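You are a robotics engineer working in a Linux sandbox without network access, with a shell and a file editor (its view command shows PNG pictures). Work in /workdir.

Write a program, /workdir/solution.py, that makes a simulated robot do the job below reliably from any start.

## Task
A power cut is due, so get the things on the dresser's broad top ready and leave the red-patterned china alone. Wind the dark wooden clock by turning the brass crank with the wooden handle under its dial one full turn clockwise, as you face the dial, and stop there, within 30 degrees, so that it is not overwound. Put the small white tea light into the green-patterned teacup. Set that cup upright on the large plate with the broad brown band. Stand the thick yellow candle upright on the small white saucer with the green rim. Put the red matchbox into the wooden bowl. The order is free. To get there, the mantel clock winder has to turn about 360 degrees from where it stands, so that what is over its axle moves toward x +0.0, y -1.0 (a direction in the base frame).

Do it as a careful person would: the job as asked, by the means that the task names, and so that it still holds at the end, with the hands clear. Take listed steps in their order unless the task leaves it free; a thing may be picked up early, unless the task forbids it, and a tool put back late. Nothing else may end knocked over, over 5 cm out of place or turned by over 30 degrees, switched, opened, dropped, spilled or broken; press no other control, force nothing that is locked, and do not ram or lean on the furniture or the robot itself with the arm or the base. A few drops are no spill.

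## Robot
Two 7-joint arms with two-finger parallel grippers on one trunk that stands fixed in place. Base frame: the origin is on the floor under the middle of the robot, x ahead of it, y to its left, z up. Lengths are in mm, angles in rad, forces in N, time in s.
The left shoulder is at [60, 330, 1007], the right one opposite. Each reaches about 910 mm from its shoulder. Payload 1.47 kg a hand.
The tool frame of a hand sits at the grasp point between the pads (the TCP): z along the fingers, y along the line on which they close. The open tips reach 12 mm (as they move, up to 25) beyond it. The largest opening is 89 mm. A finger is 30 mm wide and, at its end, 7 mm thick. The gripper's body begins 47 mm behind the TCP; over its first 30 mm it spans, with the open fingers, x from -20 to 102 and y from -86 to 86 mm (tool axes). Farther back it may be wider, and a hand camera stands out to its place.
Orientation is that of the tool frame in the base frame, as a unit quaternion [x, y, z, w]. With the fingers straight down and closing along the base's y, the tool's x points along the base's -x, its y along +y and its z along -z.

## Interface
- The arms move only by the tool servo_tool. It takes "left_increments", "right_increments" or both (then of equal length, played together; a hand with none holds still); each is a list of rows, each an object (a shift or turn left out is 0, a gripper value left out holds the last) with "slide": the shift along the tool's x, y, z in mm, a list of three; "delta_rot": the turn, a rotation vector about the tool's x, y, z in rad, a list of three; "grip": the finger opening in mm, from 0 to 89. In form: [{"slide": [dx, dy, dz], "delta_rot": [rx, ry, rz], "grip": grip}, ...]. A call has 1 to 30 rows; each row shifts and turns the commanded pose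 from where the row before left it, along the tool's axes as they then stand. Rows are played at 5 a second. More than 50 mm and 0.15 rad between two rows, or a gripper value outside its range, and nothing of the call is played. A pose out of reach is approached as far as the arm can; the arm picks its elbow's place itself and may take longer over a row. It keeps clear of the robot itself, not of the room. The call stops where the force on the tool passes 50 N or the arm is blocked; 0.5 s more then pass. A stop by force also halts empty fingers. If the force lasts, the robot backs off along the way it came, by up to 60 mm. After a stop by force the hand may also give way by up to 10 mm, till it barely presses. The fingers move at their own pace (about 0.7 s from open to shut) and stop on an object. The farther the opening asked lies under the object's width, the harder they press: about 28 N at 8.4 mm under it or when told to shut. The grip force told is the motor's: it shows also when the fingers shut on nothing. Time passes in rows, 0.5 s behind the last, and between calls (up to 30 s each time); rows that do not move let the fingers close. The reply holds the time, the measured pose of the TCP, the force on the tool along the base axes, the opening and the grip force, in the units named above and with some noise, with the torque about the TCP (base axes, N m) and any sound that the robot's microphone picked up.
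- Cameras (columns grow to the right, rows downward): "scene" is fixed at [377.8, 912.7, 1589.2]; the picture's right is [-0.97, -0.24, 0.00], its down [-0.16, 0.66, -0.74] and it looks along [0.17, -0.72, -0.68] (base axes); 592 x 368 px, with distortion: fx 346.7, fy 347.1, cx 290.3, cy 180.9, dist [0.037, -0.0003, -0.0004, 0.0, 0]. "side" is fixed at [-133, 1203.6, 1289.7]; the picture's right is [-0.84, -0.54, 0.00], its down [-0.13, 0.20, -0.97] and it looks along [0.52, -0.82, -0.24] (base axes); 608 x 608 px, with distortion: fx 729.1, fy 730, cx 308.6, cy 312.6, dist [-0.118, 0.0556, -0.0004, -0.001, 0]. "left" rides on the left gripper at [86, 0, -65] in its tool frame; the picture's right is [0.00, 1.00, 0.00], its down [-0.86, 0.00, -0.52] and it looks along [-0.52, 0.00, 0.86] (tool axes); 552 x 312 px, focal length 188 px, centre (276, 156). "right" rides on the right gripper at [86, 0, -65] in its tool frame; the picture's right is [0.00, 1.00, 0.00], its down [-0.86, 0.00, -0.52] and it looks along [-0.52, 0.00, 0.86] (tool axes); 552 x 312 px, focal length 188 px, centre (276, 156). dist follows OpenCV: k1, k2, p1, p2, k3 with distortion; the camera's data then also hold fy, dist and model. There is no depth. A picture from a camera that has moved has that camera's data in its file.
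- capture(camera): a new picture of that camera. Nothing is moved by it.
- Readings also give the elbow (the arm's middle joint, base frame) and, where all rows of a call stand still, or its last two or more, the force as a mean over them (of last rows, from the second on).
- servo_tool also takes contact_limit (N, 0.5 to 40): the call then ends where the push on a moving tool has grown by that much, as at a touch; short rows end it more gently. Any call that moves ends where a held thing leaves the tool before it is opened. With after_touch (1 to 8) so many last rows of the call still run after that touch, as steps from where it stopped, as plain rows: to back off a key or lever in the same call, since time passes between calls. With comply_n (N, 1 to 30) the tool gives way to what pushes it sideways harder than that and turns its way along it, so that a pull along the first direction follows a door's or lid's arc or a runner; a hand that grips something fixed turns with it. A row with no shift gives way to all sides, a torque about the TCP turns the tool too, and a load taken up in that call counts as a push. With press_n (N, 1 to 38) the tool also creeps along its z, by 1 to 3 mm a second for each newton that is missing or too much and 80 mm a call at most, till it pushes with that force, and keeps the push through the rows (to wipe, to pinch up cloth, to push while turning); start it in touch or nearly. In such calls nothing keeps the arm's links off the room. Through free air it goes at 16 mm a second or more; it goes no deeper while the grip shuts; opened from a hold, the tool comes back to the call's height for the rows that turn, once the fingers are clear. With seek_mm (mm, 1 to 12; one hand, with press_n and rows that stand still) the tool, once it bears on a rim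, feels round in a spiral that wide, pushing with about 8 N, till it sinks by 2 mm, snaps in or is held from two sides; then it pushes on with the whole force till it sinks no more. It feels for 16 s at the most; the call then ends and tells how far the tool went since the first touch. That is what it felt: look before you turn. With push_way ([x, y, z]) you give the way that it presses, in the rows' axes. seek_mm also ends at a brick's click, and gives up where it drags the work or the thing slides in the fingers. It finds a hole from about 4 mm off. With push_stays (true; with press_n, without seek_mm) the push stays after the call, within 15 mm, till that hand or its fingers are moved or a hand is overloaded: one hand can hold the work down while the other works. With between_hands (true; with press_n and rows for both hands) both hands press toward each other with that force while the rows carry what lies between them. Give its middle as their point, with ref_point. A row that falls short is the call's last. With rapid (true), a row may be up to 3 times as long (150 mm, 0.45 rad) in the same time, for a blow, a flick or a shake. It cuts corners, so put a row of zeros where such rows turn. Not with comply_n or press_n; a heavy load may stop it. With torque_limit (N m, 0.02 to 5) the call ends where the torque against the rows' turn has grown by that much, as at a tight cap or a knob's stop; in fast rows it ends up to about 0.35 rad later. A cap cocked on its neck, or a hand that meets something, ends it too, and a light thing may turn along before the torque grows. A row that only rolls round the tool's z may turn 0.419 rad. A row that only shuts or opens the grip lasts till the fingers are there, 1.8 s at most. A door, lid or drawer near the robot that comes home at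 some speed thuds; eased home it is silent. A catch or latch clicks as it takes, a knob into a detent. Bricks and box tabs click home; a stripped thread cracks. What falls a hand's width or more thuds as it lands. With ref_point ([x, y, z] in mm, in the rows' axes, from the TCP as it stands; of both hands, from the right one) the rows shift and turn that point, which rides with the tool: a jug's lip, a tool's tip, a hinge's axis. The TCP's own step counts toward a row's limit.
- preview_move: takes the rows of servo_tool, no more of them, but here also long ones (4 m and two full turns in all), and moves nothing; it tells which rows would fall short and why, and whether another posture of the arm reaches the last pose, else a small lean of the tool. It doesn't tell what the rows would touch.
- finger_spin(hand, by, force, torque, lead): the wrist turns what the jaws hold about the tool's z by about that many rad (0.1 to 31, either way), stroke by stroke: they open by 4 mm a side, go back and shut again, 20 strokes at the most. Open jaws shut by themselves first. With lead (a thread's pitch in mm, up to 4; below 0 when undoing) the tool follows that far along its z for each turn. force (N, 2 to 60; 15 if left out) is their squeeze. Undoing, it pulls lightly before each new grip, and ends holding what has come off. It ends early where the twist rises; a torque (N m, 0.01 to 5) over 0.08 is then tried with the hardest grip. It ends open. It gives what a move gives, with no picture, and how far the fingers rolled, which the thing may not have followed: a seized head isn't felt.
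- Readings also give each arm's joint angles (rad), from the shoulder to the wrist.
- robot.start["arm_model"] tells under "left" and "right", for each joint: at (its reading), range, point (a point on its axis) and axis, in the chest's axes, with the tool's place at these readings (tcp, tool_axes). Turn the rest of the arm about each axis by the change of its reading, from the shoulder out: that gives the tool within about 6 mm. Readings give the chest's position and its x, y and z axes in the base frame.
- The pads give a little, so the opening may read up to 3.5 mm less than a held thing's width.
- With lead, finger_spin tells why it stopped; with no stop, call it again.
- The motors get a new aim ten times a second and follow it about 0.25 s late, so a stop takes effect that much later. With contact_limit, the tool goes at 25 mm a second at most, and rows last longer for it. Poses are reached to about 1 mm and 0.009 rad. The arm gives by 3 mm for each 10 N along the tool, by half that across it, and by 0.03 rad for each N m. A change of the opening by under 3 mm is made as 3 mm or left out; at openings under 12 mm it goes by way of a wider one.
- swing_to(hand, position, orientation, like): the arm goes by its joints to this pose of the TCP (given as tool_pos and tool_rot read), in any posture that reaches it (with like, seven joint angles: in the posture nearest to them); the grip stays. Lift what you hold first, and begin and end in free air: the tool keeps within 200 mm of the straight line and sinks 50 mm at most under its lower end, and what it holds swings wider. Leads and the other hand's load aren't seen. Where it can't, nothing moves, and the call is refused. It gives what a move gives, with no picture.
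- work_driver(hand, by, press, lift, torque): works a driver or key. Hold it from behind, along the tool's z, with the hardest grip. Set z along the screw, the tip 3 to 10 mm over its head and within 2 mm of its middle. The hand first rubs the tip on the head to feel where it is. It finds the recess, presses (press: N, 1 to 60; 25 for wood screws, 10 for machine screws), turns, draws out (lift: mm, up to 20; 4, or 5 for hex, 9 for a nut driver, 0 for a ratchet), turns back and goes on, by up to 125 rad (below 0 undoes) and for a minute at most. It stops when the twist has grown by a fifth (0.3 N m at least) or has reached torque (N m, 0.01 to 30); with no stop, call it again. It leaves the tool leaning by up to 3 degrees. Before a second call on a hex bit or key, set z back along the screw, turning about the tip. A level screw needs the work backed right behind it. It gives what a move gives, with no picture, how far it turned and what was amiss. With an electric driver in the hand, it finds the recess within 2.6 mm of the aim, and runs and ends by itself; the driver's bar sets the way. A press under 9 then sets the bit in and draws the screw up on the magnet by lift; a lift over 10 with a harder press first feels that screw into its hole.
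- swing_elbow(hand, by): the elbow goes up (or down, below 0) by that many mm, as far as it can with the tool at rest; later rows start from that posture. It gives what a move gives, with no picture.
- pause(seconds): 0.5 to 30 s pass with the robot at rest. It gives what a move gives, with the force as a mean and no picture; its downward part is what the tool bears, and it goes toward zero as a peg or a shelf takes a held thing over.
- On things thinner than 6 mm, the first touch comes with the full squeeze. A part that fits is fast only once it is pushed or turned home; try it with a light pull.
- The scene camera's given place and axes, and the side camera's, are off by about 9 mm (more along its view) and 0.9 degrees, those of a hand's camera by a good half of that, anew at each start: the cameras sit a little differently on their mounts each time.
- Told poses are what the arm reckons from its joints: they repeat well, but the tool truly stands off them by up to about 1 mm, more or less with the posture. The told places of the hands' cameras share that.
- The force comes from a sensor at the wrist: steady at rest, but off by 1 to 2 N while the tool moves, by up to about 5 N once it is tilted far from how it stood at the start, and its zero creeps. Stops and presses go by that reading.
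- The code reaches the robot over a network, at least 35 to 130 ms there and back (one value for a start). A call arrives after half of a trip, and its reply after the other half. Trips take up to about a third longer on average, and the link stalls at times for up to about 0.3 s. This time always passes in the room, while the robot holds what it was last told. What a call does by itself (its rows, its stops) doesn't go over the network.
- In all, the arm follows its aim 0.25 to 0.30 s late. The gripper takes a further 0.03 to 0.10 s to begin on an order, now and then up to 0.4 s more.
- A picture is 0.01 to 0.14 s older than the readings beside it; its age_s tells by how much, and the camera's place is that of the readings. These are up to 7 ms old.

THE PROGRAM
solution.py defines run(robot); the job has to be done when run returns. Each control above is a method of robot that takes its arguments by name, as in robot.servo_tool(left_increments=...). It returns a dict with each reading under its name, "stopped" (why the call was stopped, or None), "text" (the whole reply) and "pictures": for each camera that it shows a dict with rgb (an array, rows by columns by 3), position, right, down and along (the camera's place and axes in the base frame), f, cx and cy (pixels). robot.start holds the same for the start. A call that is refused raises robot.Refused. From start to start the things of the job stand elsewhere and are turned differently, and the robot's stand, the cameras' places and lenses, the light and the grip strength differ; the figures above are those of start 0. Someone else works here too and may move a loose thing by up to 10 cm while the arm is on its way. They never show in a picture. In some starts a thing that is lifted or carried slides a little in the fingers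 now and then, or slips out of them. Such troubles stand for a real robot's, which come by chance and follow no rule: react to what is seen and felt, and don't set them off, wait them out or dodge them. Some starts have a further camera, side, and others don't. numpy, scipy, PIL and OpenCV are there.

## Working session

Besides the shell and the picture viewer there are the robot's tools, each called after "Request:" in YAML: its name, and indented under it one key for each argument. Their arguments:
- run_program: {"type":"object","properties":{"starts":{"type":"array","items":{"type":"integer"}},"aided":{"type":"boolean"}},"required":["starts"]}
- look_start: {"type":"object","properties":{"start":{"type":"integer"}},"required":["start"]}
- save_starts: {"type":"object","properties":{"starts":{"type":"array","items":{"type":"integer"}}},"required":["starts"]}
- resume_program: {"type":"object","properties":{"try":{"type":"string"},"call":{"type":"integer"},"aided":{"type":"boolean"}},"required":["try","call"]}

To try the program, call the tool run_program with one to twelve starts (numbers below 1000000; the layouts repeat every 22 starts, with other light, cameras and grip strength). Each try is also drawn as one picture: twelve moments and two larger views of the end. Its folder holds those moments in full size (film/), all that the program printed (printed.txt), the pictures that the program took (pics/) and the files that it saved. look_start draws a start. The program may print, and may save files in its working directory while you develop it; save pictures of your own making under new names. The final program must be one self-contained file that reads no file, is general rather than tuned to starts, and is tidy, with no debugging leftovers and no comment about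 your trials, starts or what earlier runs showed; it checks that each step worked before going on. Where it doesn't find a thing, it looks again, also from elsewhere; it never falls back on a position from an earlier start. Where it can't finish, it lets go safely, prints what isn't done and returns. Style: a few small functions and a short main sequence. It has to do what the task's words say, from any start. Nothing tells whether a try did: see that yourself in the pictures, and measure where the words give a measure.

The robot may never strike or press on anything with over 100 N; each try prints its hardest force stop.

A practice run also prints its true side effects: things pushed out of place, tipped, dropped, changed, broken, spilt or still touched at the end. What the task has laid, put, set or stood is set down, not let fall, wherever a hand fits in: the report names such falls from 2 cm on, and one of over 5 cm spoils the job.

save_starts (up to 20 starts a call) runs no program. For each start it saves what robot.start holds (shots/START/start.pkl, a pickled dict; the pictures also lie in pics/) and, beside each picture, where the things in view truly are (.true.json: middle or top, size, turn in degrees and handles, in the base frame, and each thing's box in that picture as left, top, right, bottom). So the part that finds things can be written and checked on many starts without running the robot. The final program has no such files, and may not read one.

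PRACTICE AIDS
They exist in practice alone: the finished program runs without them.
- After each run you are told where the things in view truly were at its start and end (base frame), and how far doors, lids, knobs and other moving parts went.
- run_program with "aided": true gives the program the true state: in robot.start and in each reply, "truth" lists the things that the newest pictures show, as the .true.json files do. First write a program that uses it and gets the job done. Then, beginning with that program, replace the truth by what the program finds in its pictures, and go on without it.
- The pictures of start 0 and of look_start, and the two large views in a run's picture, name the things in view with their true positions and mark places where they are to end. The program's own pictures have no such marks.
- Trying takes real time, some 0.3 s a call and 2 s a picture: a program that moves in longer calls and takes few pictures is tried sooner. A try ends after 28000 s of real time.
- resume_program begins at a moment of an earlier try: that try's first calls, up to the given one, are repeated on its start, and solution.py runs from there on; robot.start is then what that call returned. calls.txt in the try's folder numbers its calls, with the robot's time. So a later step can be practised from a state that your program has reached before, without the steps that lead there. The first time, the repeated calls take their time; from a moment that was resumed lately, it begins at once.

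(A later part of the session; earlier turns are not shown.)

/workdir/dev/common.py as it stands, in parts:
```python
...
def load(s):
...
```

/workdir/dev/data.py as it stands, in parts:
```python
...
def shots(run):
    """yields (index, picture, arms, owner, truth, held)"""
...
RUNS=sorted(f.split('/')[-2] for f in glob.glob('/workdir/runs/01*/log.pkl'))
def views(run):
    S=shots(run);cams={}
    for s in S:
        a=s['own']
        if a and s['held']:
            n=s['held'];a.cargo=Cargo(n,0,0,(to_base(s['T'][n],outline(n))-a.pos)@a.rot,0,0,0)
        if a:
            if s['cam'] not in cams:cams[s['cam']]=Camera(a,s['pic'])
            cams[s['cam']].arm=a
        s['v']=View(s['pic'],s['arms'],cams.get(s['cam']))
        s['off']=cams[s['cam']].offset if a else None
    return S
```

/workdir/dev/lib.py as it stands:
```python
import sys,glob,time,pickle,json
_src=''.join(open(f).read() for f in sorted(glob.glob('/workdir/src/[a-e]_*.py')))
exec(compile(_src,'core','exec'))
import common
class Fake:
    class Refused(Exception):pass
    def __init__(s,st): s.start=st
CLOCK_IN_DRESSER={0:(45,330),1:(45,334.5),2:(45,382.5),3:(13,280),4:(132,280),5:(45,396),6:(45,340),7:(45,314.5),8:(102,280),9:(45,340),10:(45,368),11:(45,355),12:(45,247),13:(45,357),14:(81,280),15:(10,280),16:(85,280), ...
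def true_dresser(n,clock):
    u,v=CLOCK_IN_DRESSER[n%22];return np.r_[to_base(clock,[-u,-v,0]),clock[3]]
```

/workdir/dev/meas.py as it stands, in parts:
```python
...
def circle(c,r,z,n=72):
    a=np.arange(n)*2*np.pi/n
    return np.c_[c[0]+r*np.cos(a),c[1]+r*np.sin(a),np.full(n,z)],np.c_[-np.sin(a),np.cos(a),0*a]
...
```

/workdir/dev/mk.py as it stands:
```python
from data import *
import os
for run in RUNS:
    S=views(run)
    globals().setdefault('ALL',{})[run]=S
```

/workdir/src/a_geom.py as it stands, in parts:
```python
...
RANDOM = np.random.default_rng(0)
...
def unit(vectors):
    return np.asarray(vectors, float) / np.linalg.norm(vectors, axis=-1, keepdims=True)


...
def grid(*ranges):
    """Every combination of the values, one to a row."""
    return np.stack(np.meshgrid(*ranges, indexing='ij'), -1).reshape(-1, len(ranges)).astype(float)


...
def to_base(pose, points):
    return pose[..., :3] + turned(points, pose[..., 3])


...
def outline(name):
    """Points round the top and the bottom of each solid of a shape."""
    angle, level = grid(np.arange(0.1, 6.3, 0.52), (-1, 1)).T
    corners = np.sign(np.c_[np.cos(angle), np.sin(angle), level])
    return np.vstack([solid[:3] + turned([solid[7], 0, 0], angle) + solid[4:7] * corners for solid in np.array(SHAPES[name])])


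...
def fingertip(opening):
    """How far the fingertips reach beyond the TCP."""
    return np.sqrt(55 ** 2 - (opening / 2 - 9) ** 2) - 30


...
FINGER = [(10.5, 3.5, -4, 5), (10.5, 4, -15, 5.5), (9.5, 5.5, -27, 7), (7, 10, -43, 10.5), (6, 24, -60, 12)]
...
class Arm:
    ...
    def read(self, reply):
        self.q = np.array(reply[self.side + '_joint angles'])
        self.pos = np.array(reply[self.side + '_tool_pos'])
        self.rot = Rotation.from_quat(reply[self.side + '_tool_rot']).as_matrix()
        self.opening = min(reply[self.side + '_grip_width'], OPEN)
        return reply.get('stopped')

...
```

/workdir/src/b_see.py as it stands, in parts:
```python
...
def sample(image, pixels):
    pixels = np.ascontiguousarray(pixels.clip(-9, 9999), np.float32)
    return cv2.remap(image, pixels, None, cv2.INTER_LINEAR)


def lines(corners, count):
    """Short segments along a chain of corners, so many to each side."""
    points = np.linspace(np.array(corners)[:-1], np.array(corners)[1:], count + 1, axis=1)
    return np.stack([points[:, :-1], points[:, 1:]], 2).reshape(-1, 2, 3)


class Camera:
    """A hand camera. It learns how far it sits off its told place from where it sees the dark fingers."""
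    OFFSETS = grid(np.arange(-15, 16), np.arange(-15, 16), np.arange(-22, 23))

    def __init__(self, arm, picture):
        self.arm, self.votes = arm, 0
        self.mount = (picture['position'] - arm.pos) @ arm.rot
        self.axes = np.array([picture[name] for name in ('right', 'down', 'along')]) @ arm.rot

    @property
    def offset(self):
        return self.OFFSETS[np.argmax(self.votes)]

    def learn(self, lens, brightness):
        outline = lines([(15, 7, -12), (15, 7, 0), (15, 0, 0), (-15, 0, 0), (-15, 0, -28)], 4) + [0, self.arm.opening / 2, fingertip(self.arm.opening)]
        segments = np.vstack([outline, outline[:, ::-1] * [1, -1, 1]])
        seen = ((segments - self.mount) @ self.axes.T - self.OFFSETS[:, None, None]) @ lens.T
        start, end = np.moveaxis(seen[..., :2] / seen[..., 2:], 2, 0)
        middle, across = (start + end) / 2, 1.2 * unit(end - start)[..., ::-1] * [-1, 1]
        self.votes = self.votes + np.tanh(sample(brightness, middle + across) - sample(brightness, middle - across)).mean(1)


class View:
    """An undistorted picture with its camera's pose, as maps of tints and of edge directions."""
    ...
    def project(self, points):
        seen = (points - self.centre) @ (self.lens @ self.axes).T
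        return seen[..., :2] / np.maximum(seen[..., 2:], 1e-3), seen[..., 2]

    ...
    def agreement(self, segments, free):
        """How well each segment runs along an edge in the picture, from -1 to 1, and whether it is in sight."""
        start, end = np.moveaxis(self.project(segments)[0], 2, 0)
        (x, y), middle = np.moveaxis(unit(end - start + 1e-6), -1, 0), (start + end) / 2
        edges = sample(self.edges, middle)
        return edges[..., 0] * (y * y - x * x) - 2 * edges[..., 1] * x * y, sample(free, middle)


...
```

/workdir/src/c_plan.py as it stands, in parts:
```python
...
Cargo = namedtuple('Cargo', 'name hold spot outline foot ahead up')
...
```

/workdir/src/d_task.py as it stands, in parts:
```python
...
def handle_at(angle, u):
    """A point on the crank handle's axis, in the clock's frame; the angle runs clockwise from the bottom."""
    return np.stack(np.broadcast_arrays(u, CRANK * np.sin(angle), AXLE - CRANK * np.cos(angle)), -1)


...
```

View /tmp/a.png

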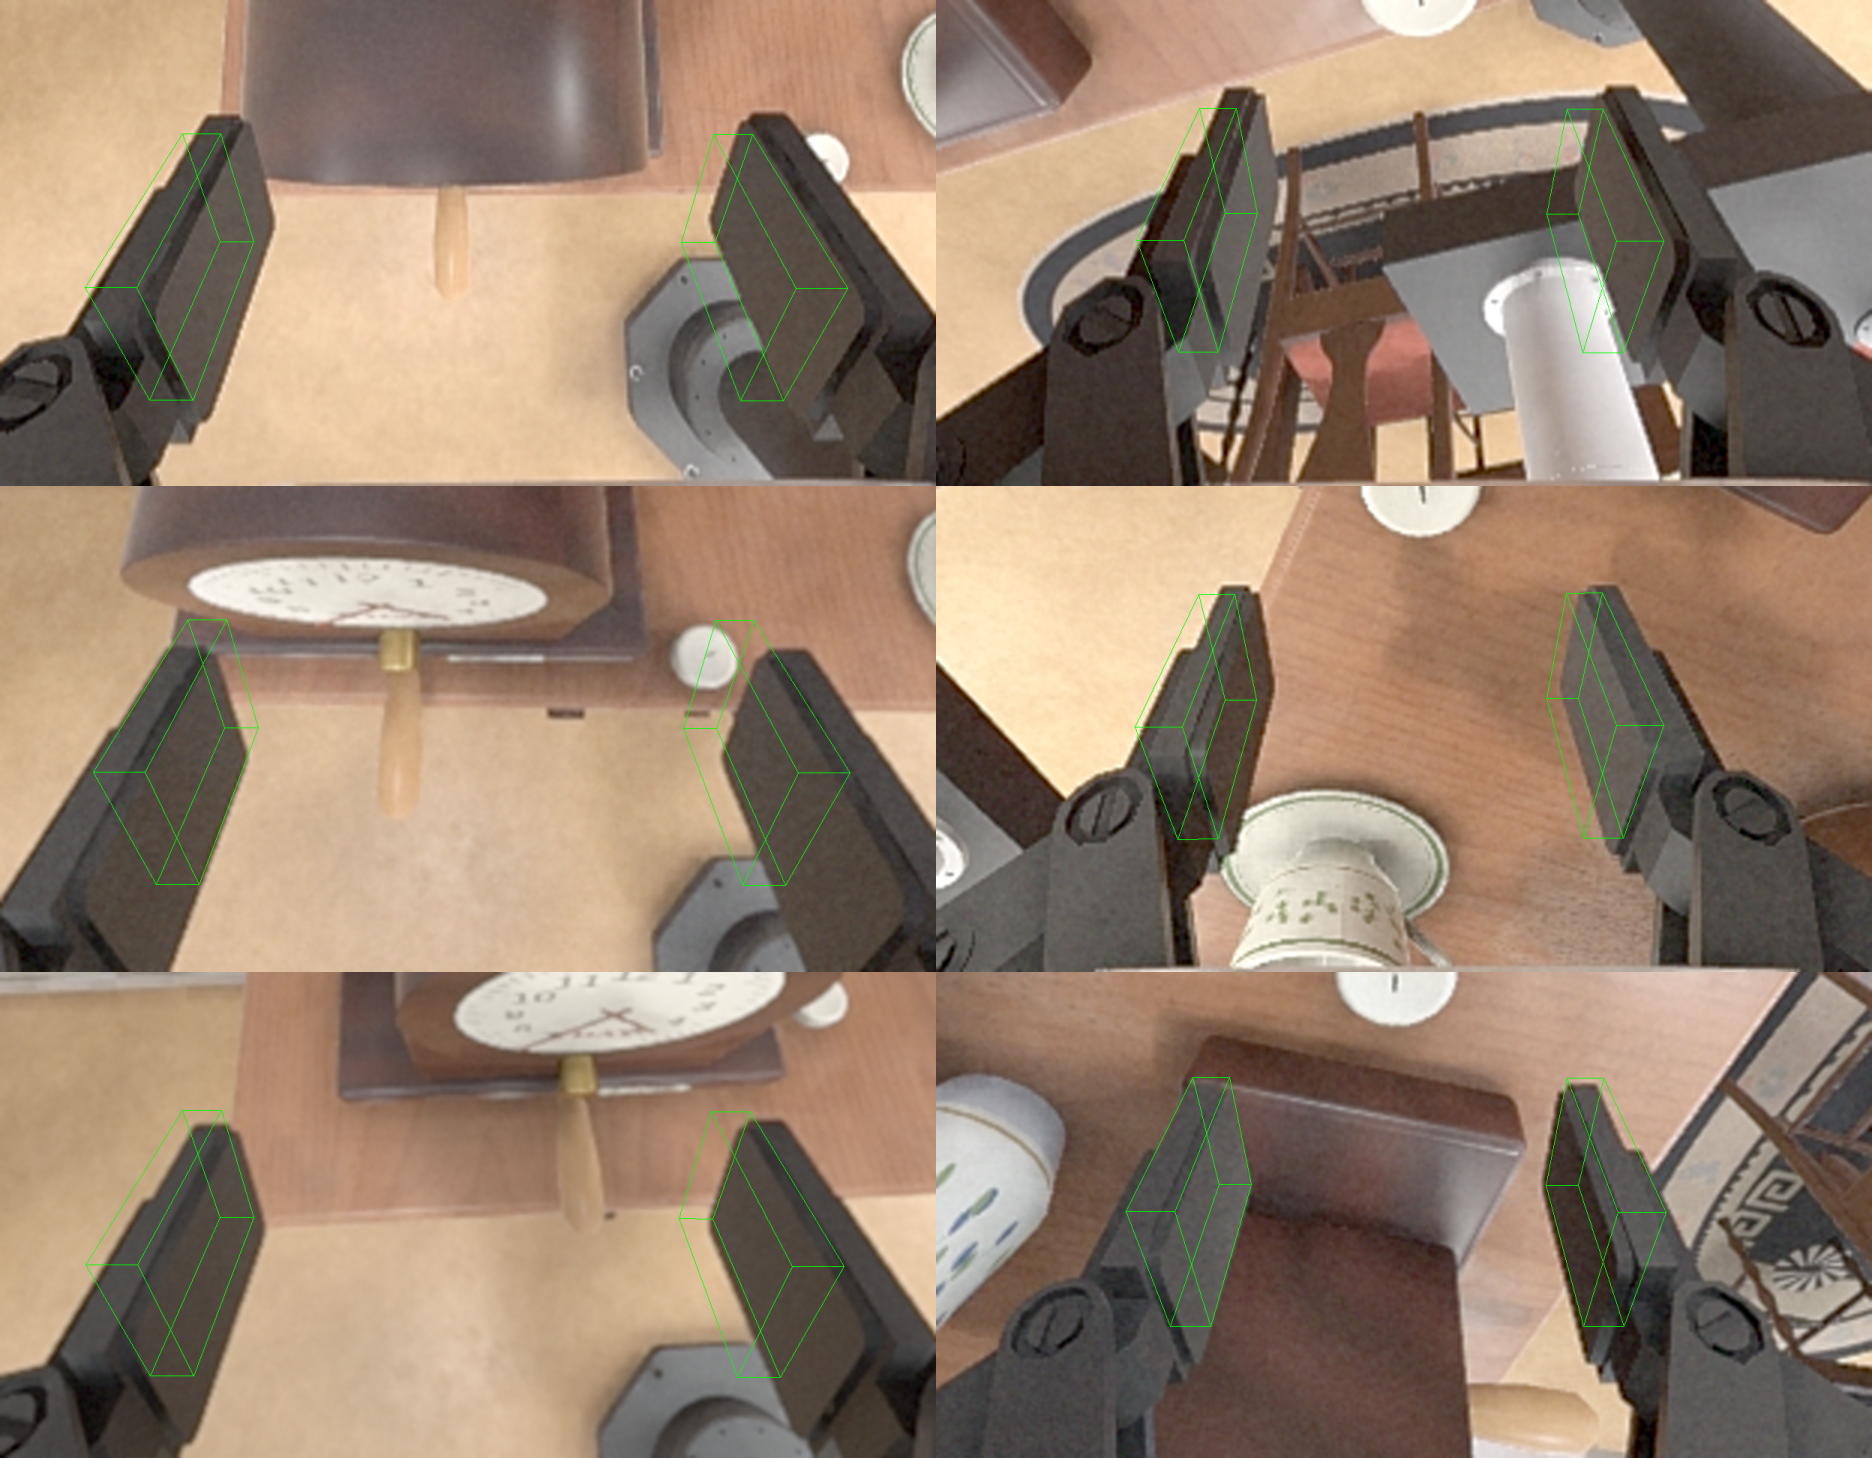

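```bash
cd /workdir && python - <<'EOF'
s=open('src/b_see.py').read()
s=s.replace('''    pixels = np.ascontiguousarray(pixels.clip(-9, 9999), np.float32)
    return cv2.remap(image, pixels, None, cv2.INTER_LINEAR)
''','''    """The image's values at a table of pixels; zero outside it."""
    parts = np.array_split(np.ascontiguousarray(pixels.clip(-9, 9999), np.float32), len(pixels) // 30000 + 1)
    return np.concatenate([cv2.remap(image, part, None, cv2.INTER_LINEAR) for part in parts])
''')
open('src/b_see.py','w').write(s)
EOF
cd dev; rm /tmp/a.png; time python f3.py
```

```text
plate [(105, 12, 0.7), (99, 11, 0.65), (103, 6, 0.61), (93, 12, 0.59), (66, 5, 0.56)]
saucer [(55, 5, 0.56), (31, 19, 0.3), (22, 19, 0.23), (20, 19, 0.23)]
bowl [(75, 46, 0.59), (67, 16, 0.41), (66, 19, 0.41), (68, 14, 0.4), (65, 21, 0.4), (63, 26, 0.37), (77, 26, 0.28), (75, 29, 0.28)]
cup [(39, 54, 0.55), (18, 19, 0.37), (32, 15, 0.33), (28, 24, 0.33), (29, 19, 0.32), (28, 29, 0.32), (22, 27, 0.31), (24, 14, 0.3)]
candle [(28, 87, 0.54), (30, 0, 0.31)]
tea light [(18, 14, 0.53), (22, 8, 0.44)]
vase []
real	1m51.191s
user	1m49.722s
sys	0m4.384s
```

View /tmp/a.png

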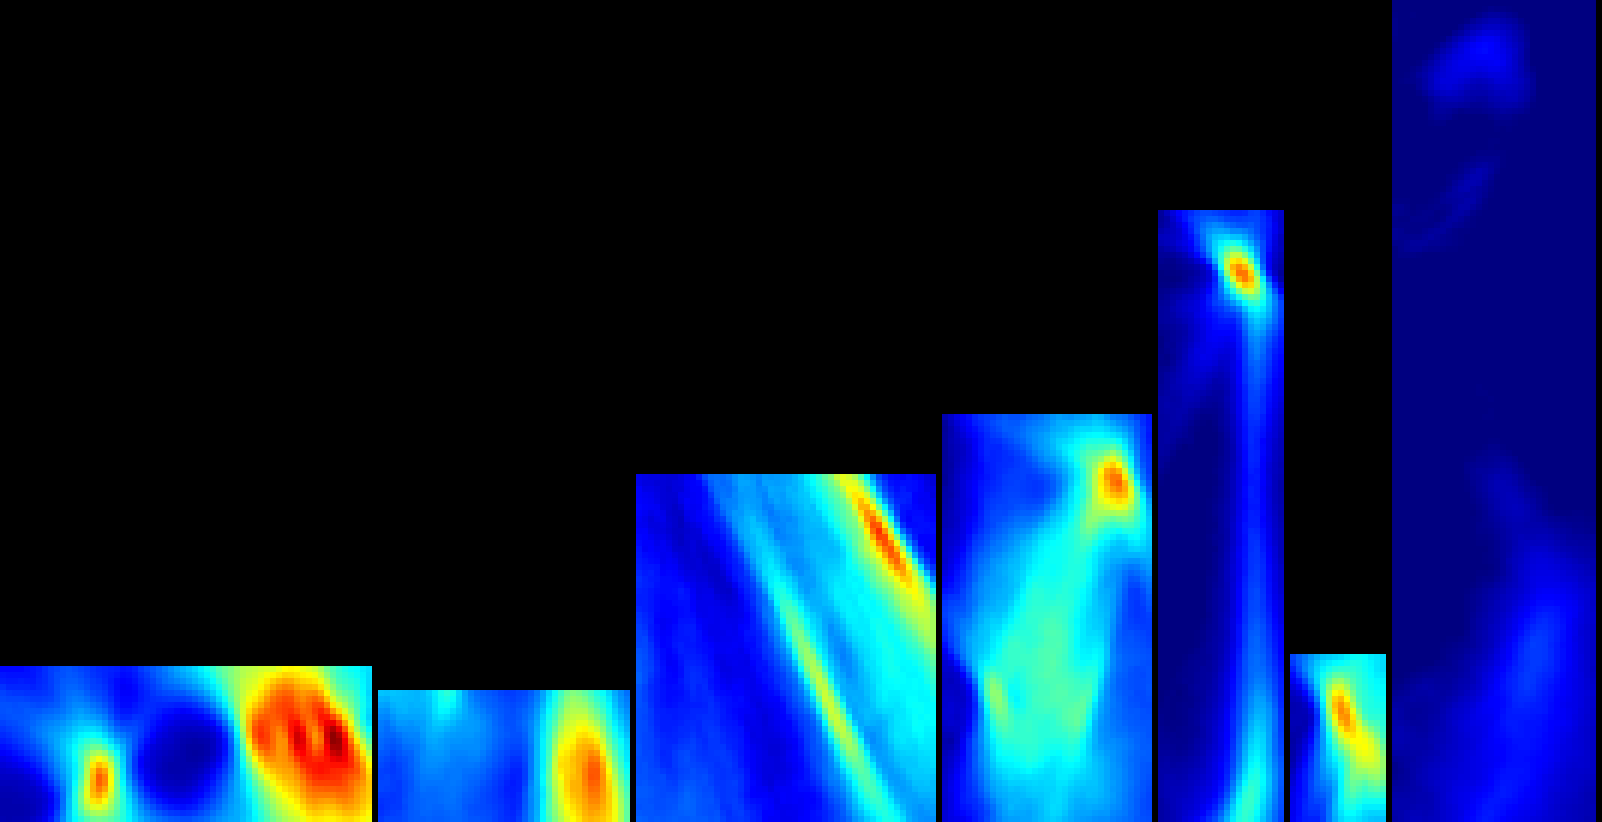

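```bash
cd /workdir/dev && free -g | head -2; cat > f4.py <<'EOF'
from data import *
from scipy.optimize import minimize
def ring(r,z,n=32):
    a=np.linspace(0,2*np.pi,n+1);return lines(np.c_[r*np.cos(a),r*np.sin(a),0*a+z],1)
R=[['plate',105,15],['plate',66,8],['saucer',55,8],['cup',38.5,57],['candle',28.5,89],['tea light',18,15],['bowl',75,47]]
cams={}
for run in RUNS:
    for s in views(run):
        if s['own']:
            v=s['v'];v.axes0=v.axes;v.rgb=v.tint=v.wood=None;v.T=s['T'];v.held=s['held'];cams.setdefault((run,s['cam']),[]).append(v)
cams={k:v for k,v in cams.items() if len(v)>8}
X={};F={}
for k,V in cams.items():
    F[k]=V[0].camera.offset;X[k]=np.r_[F[k],0,0,0]
    for v in V:
        v.told0=v.told;v.camera=None;v.use=[]
        for j,(n,r,z) in enumerate(R):
            px,d=v.project(v.T[n][:3]+[0,0,z])
            if n!=v.held and 40<d<520 and 20<px[0]<530 and 10<px[1]<300:v.use.append(j)
def setx(V,x):
    Q=Rotation.from_rotvec(x[3:]/300).as_matrix()
    for v in V:v.told=v.told0+x[:3]@v.axes0;v.axes=Q@v.axes0
def sc(V,segs,only=None):
    t=0
    for v in V:
        u=[j for j in v.use if only in(None,j)]
        if u:a,f=v.agreement(np.array([segs[j]+v.T[R[j][0]][:3] for j in u]),v.free);t+=(a*f).sum()
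    return t
for it in range(4):
    segs=[ring(r,z) for _,r,z in R]
    for k,V in cams.items():
        def f(x):setx(V,x);return -sc(V,segs)
        X[k]=minimize(f,X[k],method='Nelder-Mead',options=dict(initial_simplex=X[k]+np.vstack([np.zeros(6),np.eye(6)*2]),xatol=.1,fatol=.1,maxfev=350)).x;setx(V,X[k])
    for j in range(len(R)):
        def f(x):segs[j]=ring(*x);return -sum(sc(V,segs,j) for V in cams.values())
        R[j][1:]=minimize(f,R[j][1:],method='Nelder-Mead',options=dict(initial_simplex=R[j][1:]+np.vstack([np.zeros(2),np.eye(2)]),xatol=.1,fatol=.1,maxfev=40)).x.round(1).tolist()
    print(R,flush=True)
D=[]
for k in X:
    # offset that gives the same fingertip place without rotation
    c=np.array([0,35,92.]);Q=Rotation.from_rotvec(X[k][3:]/300).as_matrix();eq=c-Q@(c-X[k][:3]);D.append(F[k]-eq)
    print(k,len(cams[k]),F[k],X[k][:3].round(1),np.degrees(X[k][3:]/300).round(2),D[-1].round(1))
print(np.mean(D,0),np.median(D,0),np.std(D,0),np.mean([x for x in X.values()],0))
pickle.dump(X,open('X.pkl','wb'))
EOF
time python f4.py
```

```text
               total        used        free      shared  buff/cache   available
Mem:               3           0           3           0           0           3
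[['plate', 105.6, 13.8], ['plate', 66.3, 7.1], ['saucer', 56.2, 7.2], ['cup', 38.7, 56.8], ['candle', 28.7, 89.2], ['tea light', 18.7, 15.0], ['bowl', 74.9, 47.3]]
[['plate', 105.7, 13.5], ['plate', 66.4, 6.9], ['saucer', 56.4, 7.3], ['cup', 38.8, 56.6], ['candle', 28.8, 89.1], ['tea light', 18.8, 15.0], ['bowl', 74.9, 47.5]]
[['plate', 105.8, 13.4], ['plate', 66.5, 6.7], ['saucer', 56.4, 7.3], ['cup', 38.8, 56.5], ['candle', 28.9, 89.0], ['tea light', 18.8, 14.9], ['bowl', 75.0, 47.5]]
[['plate', 105.9, 13.2], ['plate', 66.5, 6.6], ['saucer', 56.4, 7.3], ['cup', 38.9, 56.4], ['candle', 28.9, 88.9], ['tea light', 18.7, 14.9], ['bowl', 74.9, 47.5]]
('010_start0', 'right') 12 [ 2. -2.  8.] [1.8 1.1 6.1] [-0.22 -0.43 -0.05] [-0.4 -2.8  1.8]
('010_start0', 'left') 32 [-4.  5.  2.] [-7.1  5.8 -0.6] [ 0.02 -0.68 -0.19] [ 2.1 -0.8  2.7]
('010_start12', 'right') 32 [2. 2. 2.] [-0.   1.6  0.7] [ 0.32 -0.5  -0.43] [ 1.5 -0.1  1.5]
('010_start12', 'left') 14 [ -2. -12.   2.] [ -1.1 -11.9  -1. ] [-0.05 -0.29 -0.18] [-1.2  0.   2.9]
('010_start13', 'right') 25 [-2.  2. -2.] [-4.1  4.  -4.7] [-0.18 -0.1   0.07] [ 1.9 -1.7  2.6]
('010_start13', 'left') 11 [-4. -2. 11.] [-2.2 -3.5  8.7] [0.77 0.34 0.01] [-1.4  0.4  2.8]
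('010_start14', 'right') 14 [6. 1. 8.] [4.7 0.6 5.8] [ 0.61 -0.47 -0.16] [ 0.7 -0.5  2.5]
('010_start14', 'left') 39 [-1. -4.  5.] [ 0. -5. -0.] [0.4  0.64 0.53] [-0.4  0.3  5.3]
('010_start15', 'right') 26 [-2. -3.  6.] [-2.  -2.6  3.7] [ 0.03 -0.04 -0.29] [ 0.1 -0.5  2.3]
('010_start15', 'left') 13 [0. 0. 6.] [0.1 1.1 3.5] [ 0.35  0.01 -0.1 ] [ 0.  -1.6  2.7]
('010_start16', 'left') 40 [ 2. -8. 13.] [ 3.  -7.5 10.2] [-0.19  0.22  0.68] [-1.2 -0.2  2.7]
('010_start17', 'right') 28 [1. 0. 0.] [ 2.4  0.2 -2.7] [ 0.11  0.3  -0.13] [-0.8 -0.4  2.8]
('010_start18', 'right') 25 [-1.  0. -1.] [-2.1  1.6 -4.4] [-0.19 -0.74 -0.37] [ 0.  -1.3  3.3]
('010_start18', 'left') 14 [-2.  3.  0.] [-1.7  2.1 -3.6] [ 0.06  0.04 -0.41] [-0.   0.8  3.6]
('010_start19', 'right') 45 [ 0. -2.  0.] [-0.8 -4.1 -3.7] [0.53 0.26 0.24] [1.1 1.3 4.1]
('010_start20', 'right') 28 [ 6. -1. -6.] [ 5.2  0.  -9.3] [-0.16 -0.75 -0.22] [-0.3 -0.7  3.1]
('010_start8', 'right') 37 [ 0. -2.  0.] [-2.8 -0.  -2.5] [-0.28 -0.12  0.34] [ 2.3 -1.5  2.4]
('010_start9', 'right') 33 [ 0. -2. 10.] [ 0.2 -2.4  7.7] [0.05 0.29 0.12] [0.1 0.3 2.3]
[ 0.23700085 -0.50265759  2.85596863] [ 0.02059655 -0.44153458  2.72510024] [1.10809643 0.97511342 0.83587606] [-0.36355461 -1.05563287  0.76949556  0.57885474 -0.58672146 -0.1527611 ]
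real	2m15.443s
user	2m7.531s
sys	0m10.649s
```

```bash
cd /workdir/dev && cat > f5.py <<'EOF'
from data import *
from scipy.optimize import minimize
X=pickle.load(open('X.pkl','rb'));D=[]
for run in RUNS:
    cams={}
    for s in shots(run):
        if s['own'] and not s['held'] and (run,s['cam']) in X:
            c=cams.setdefault(s['cam'],Camera(s['own'],s['pic']));p=s['pic']
            D.append((X[run,s['cam']],c,s['own'].opening,np.log(cv2.GaussianBlur(p['rgb'].astype(np.float32),(0,0),.9)+6).mean(2),np.array([[p['f'],0,p['cx']],[0,p['f'],p['cy']],[0,0,1]])))
def edge(a,b,lo,hi):
    t=0;n=0
    for x,c,o,B,K in D:
        if not lo<=o<hi:continue
        ol=lines([a,b],4)+[0,o/2,fingertip(o)];seg=np.vstack([ol,ol[:,::-1]*[1,-1,1]]);Q=Rotation.from_rotvec(x[3:]/300).as_matrix()
        seen=(((seg-c.mount)@c.axes.T-x[:3])@Q.T@K.T)[None];st,en=np.moveaxis(seen[...,:2]/seen[...,2:],2,0)
        m,ac=(st+en)/2,1.2*unit(en-st)[...,::-1]*[-1,1];t+=np.tanh(sample(B,m+ac)-sample(B,m-ac)).mean();n+=1
    return t/n
C=np.array([(15,7,-12),(15,7,0),(15,0,0),(-15,0,0),(-15,0,-28)],float)
for lo,hi in((0,30),(30,55),(55,80),(80,90)):
  for i,d in enumerate([(0,1,0),(0,0,1),(0,1,0),(0,1,0)]):
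    g=np.arange(-3,3.1,.5);v=[edge(C[i]+k*np.array(d),C[i+1]+k*np.array(d),lo,hi) for k in g];print(lo,i,g[np.argmax(v)],np.round(v,2))
EOF
time python f5.py
```

```text
0 0 0.0 [0.02 0.04 0.07 0.12 0.18 0.23 0.26 0.26 0.2  0.13 0.07 0.03 0.02]
0 1 -1.5 [0.22 0.26 0.28 0.29 0.27 0.23 0.19 0.14 0.09 0.05 0.03 0.01 0.  ]
0 2 1.0 [0.01 0.02 0.03 0.06 0.1  0.17 0.23 0.27 0.29 0.27 0.22 0.16 0.11]
0 3 0.5 [0.01 0.02 0.03 0.06 0.1  0.16 0.21 0.24 0.24 0.22 0.2  0.17 0.14]
30 0 0.5 [0.01 0.04 0.06 0.06 0.07 0.08 0.1  0.11 0.1  0.08 0.05 0.02 0.01]
30 1 -1.5 [0.13 0.14 0.15 0.15 0.14 0.13 0.12 0.1  0.07 0.05 0.04 0.04 0.04]
30 2 3.0 [ 0.01 -0.01 -0.02 -0.05 -0.09 -0.14 -0.16 -0.13 -0.06 -0.    0.05  0.07  0.1 ]
30 3 1.0 [-0.01  0.    0.   -0.01 -0.02 -0.    0.03  0.07  0.09  0.09  0.07  0.04  0.03]
55 0 1.0 [0.11 0.11 0.1  0.12 0.15 0.19 0.24 0.29 0.31 0.27 0.2  0.13 0.07]
55 1 -2.0 [0.26 0.31 0.34 0.33 0.3  0.24 0.17 0.11 0.07 0.04 0.03 0.01 0.01]
55 2 2.0 [0.03 0.03 0.04 0.05 0.06 0.09 0.11 0.15 0.2  0.23 0.23 0.2  0.13]
55 3 1.0 [0.02 0.04 0.05 0.05 0.05 0.07 0.13 0.2  0.25 0.25 0.2  0.13 0.06]
80 0 1.0 [0.16 0.17 0.18 0.19 0.21 0.24 0.29 0.34 0.35 0.33 0.27 0.18 0.1 ]
80 1 -2.0 [0.29 0.36 0.39 0.39 0.36 0.28 0.2  0.13 0.08 0.04 0.02 0.01 0.01]
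80 2 1.5 [0.   0.01 0.03 0.06 0.09 0.14 0.2  0.25 0.29 0.3  0.28 0.23 0.18]
80 3 1.0 [0.02 0.04 0.07 0.09 0.13 0.17 0.22 0.26 0.28 0.26 0.21 0.15 0.09]
real	0m3.733s
user	0m3.535s
sys	0m0.351s
```

```bash
cd /workdir && python - <<'EOF'
s=open('src/b_see.py').read()
s=s.replace("outline = lines([(15, 7, -12), (15, 7, 0), (15, 0, 0), (-15, 0, 0), (-15, 0, -28)], 4) + [0, self.arm.opening / 2, fingertip(self.arm.opening)]","outline = lines(self.FINGER, 4) + [0, self.arm.opening / 2, fingertip(self.arm.opening)]")
s=s.replace("    OFFSETS = grid(","    FINGER = [(15, 8, -12), (15, 8, -2), (15, 1.4, -2), (-15, 1.4, -2), (-15, 1, -28)]\n    OFFSETS = grid(")
open('src/b_see.py','w').write(s)
s=open('dev/data.py').read()
s=s[:s.index('def views(')]+'''import os
class FixedCam:
    def __init__(s,arm,off):s.arm=arm;s.offset=off
    def learn(s,*a):pass
def views(run,keep=lambda s:True):
    S=shots(run);cams={};f=f'/workdir/dev/cache/{run}.pkl';offs=pickle.load(open(f,'rb')) if os.path.exists(f) else None
    for j,s in enumerate(S):
        a=s['own'];cam=None
        if a and s['held']:
            n=s['held'];a.cargo=Cargo(n,0,0,(to_base(s['T'][n],outline(n))-a.pos)@a.rot,0,0,0)
        if offs is None:
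            if a:
                if s['cam'] not in cams:cams[s['cam']]=Camera(a,s['pic'])
                cams[s['cam']].arm=a
            s['v']=View(s['pic'],s['arms'],cams.get(s['cam']))
            s['off']=cams[s['cam']].offset if a else None
        elif keep(s): s['v']=View(s['pic'],s['arms'],FixedCam(a,offs[j]) if a else None)
    if offs is None:
        # survey views use the estimate as it stands after the survey
        end=next((j for j,s in enumerate(S) if j>3 and s['cam']=='scene'),0)
        offs=[next((t['off'] for t in S[:max(j,end)+1][::-1] if t['cam']==s['cam'])) for j,s in enumerate(S)]
        pickle.dump(offs,open(f,'wb'));return views(run,keep)
    return [s for s in S if 'v' in s]
'''
open('dev/data.py','w').write(s)
EOF
mkdir -p dev/cache; cd dev; cat > f6.py <<'EOF'
from data import *
X=pickle.load(open('X.pkl','rb'));D=[]
def circ(r,z,n=12):a=np.arange(n)*2*np.pi/n;return np.c_[r*np.cos(a),r*np.sin(a),0*a+z]
P={'plate white':('plate',circ(55,7)),'plate band':('plate',circ(80,10)),'green':('plate',circ(96,13)),'cup':('cup',circ(25,45)),'candle':('candle',np.vstack([circ(20,z,4) for z in(15,45,75)])),
'tea':('tea light',circ(11,15)),'red':('matchbox',np.array([[u,v,16] for u in(-20,0,20) for v in(-15,15)])),'label':('matchbox',np.array([[u,v,16] for u in(-15,0,15) for v in(-7,7)])),
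'bowl':('bowl',circ(50,40)),'table':('bowl',circ(120,0)),'clock':('clock',np.array([[u,v,235] for u in(30,70) for v in(-30,0,30)])),'base':('clock',np.array([[u,v,22] for u in(20,50,80) for v in(-125,)])),'vase':('vase',np.vstack([circ(15,z,4) for z in(30,60,90)]))}
C={k:[] for k in list(P)+['handle']}
for run in RUNS:
    S=views(run)
    for c in('left','right'):
        if (run,c) in X:
            x=X[run,c];F=[s for s in S if s['cam']==c][-1]['v'].camera.offset;cc=np.array([0,35,92.]);Q=Rotation.from_rotvec(x[3:]/300).as_matrix();D.append(F-(cc-Q@(cc-x[:3])))
    for s in S:
        if not s['own']:continue
        v=s['v'];P['handle']=('clock',np.array([handle_at(s['T']['crank'],u) for u in(-45,-60,-75,-85)]))
        for k,(n,p) in P.items():
            if n==s['held'] or n not in s['T']:continue
            px,d=v.project(to_base(s['T'][n],p)[None]);f=sample(v.free,px)[0]>.9
            if 40<d.mean()<550 and f.mean()>.5:C[k]+=list(sample(v.tint,px)[0][f])
print(np.mean(D,0),np.std(D,0))
im=np.full((900,1400,3),255,np.uint8)
cols=[(0,0,0),(0,140,200),(0,200,0),(130,130,130),(0,220,255),(255,100,0),(0,0,255),(255,0,255),(0,60,120),(120,160,220),(100,0,100),(200,200,0),(255,200,200),(0,100,0)]
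for (k,c),col in zip(C.items(),cols):
    c=np.array(c);print(k,len(c),np.percentile(c,[10,50,90],axis=0).T.round(2).tolist())
    for a,b in c[RANDOM.integers(len(c),size=400)]:cv2.circle(im,(int(700+a*600),int(300-b*450)),2,col,-1)
cv2.imwrite('/tmp/a.png',im)
EOF
time python f6.py
```

```text
[ 0.1814453  -0.1137687  -1.97736471] [1.02988296 0.90362389 0.76151319]
plate white 1826 [[0.37, 0.41, 0.46], [0.19, 0.25, 0.31]]
plate band 1697 [[0.14, 0.21, 0.35], [-0.07, 0.04, 0.2]]
green 1559 [[0.33, 0.48, 0.59], [-0.07, 0.08, 0.23]]
cup 1945 [[0.35, 0.4, 0.46], [0.14, 0.21, 0.29]]
candle 1496 [[0.11, 0.23, 0.29], [-0.53, -0.4, -0.29]]
tea 2667 [[0.35, 0.4, 0.45], [0.15, 0.24, 0.3]]
red 819 [[-0.39, -0.14, 0.4], [0.12, 0.2, 0.28]]
label 826 [[0.03, 0.39, 0.43], [0.17, 0.3, 0.35]]
bowl 1235 [[-0.09, -0.01, 0.41], [-0.1, 0.04, 0.25]]
table 1338 [[-0.04, 0.03, 0.4], [-0.05, 0.06, 0.25]]
clock 122 [[0.0, 0.15, 0.29], [0.25, 0.31, 0.36]]
base 617 [[-0.09, 0.05, 0.23], [0.04, 0.24, 0.31]]
vase 1614 [[-0.08, 0.41, 0.47], [0.17, 0.26, 0.37]]
handle 586 [[0.09, 0.12, 0.17], [-0.14, -0.08, 0.01]]
real	2m4.736s
user	2m4.223s
sys	0m4.042s
```

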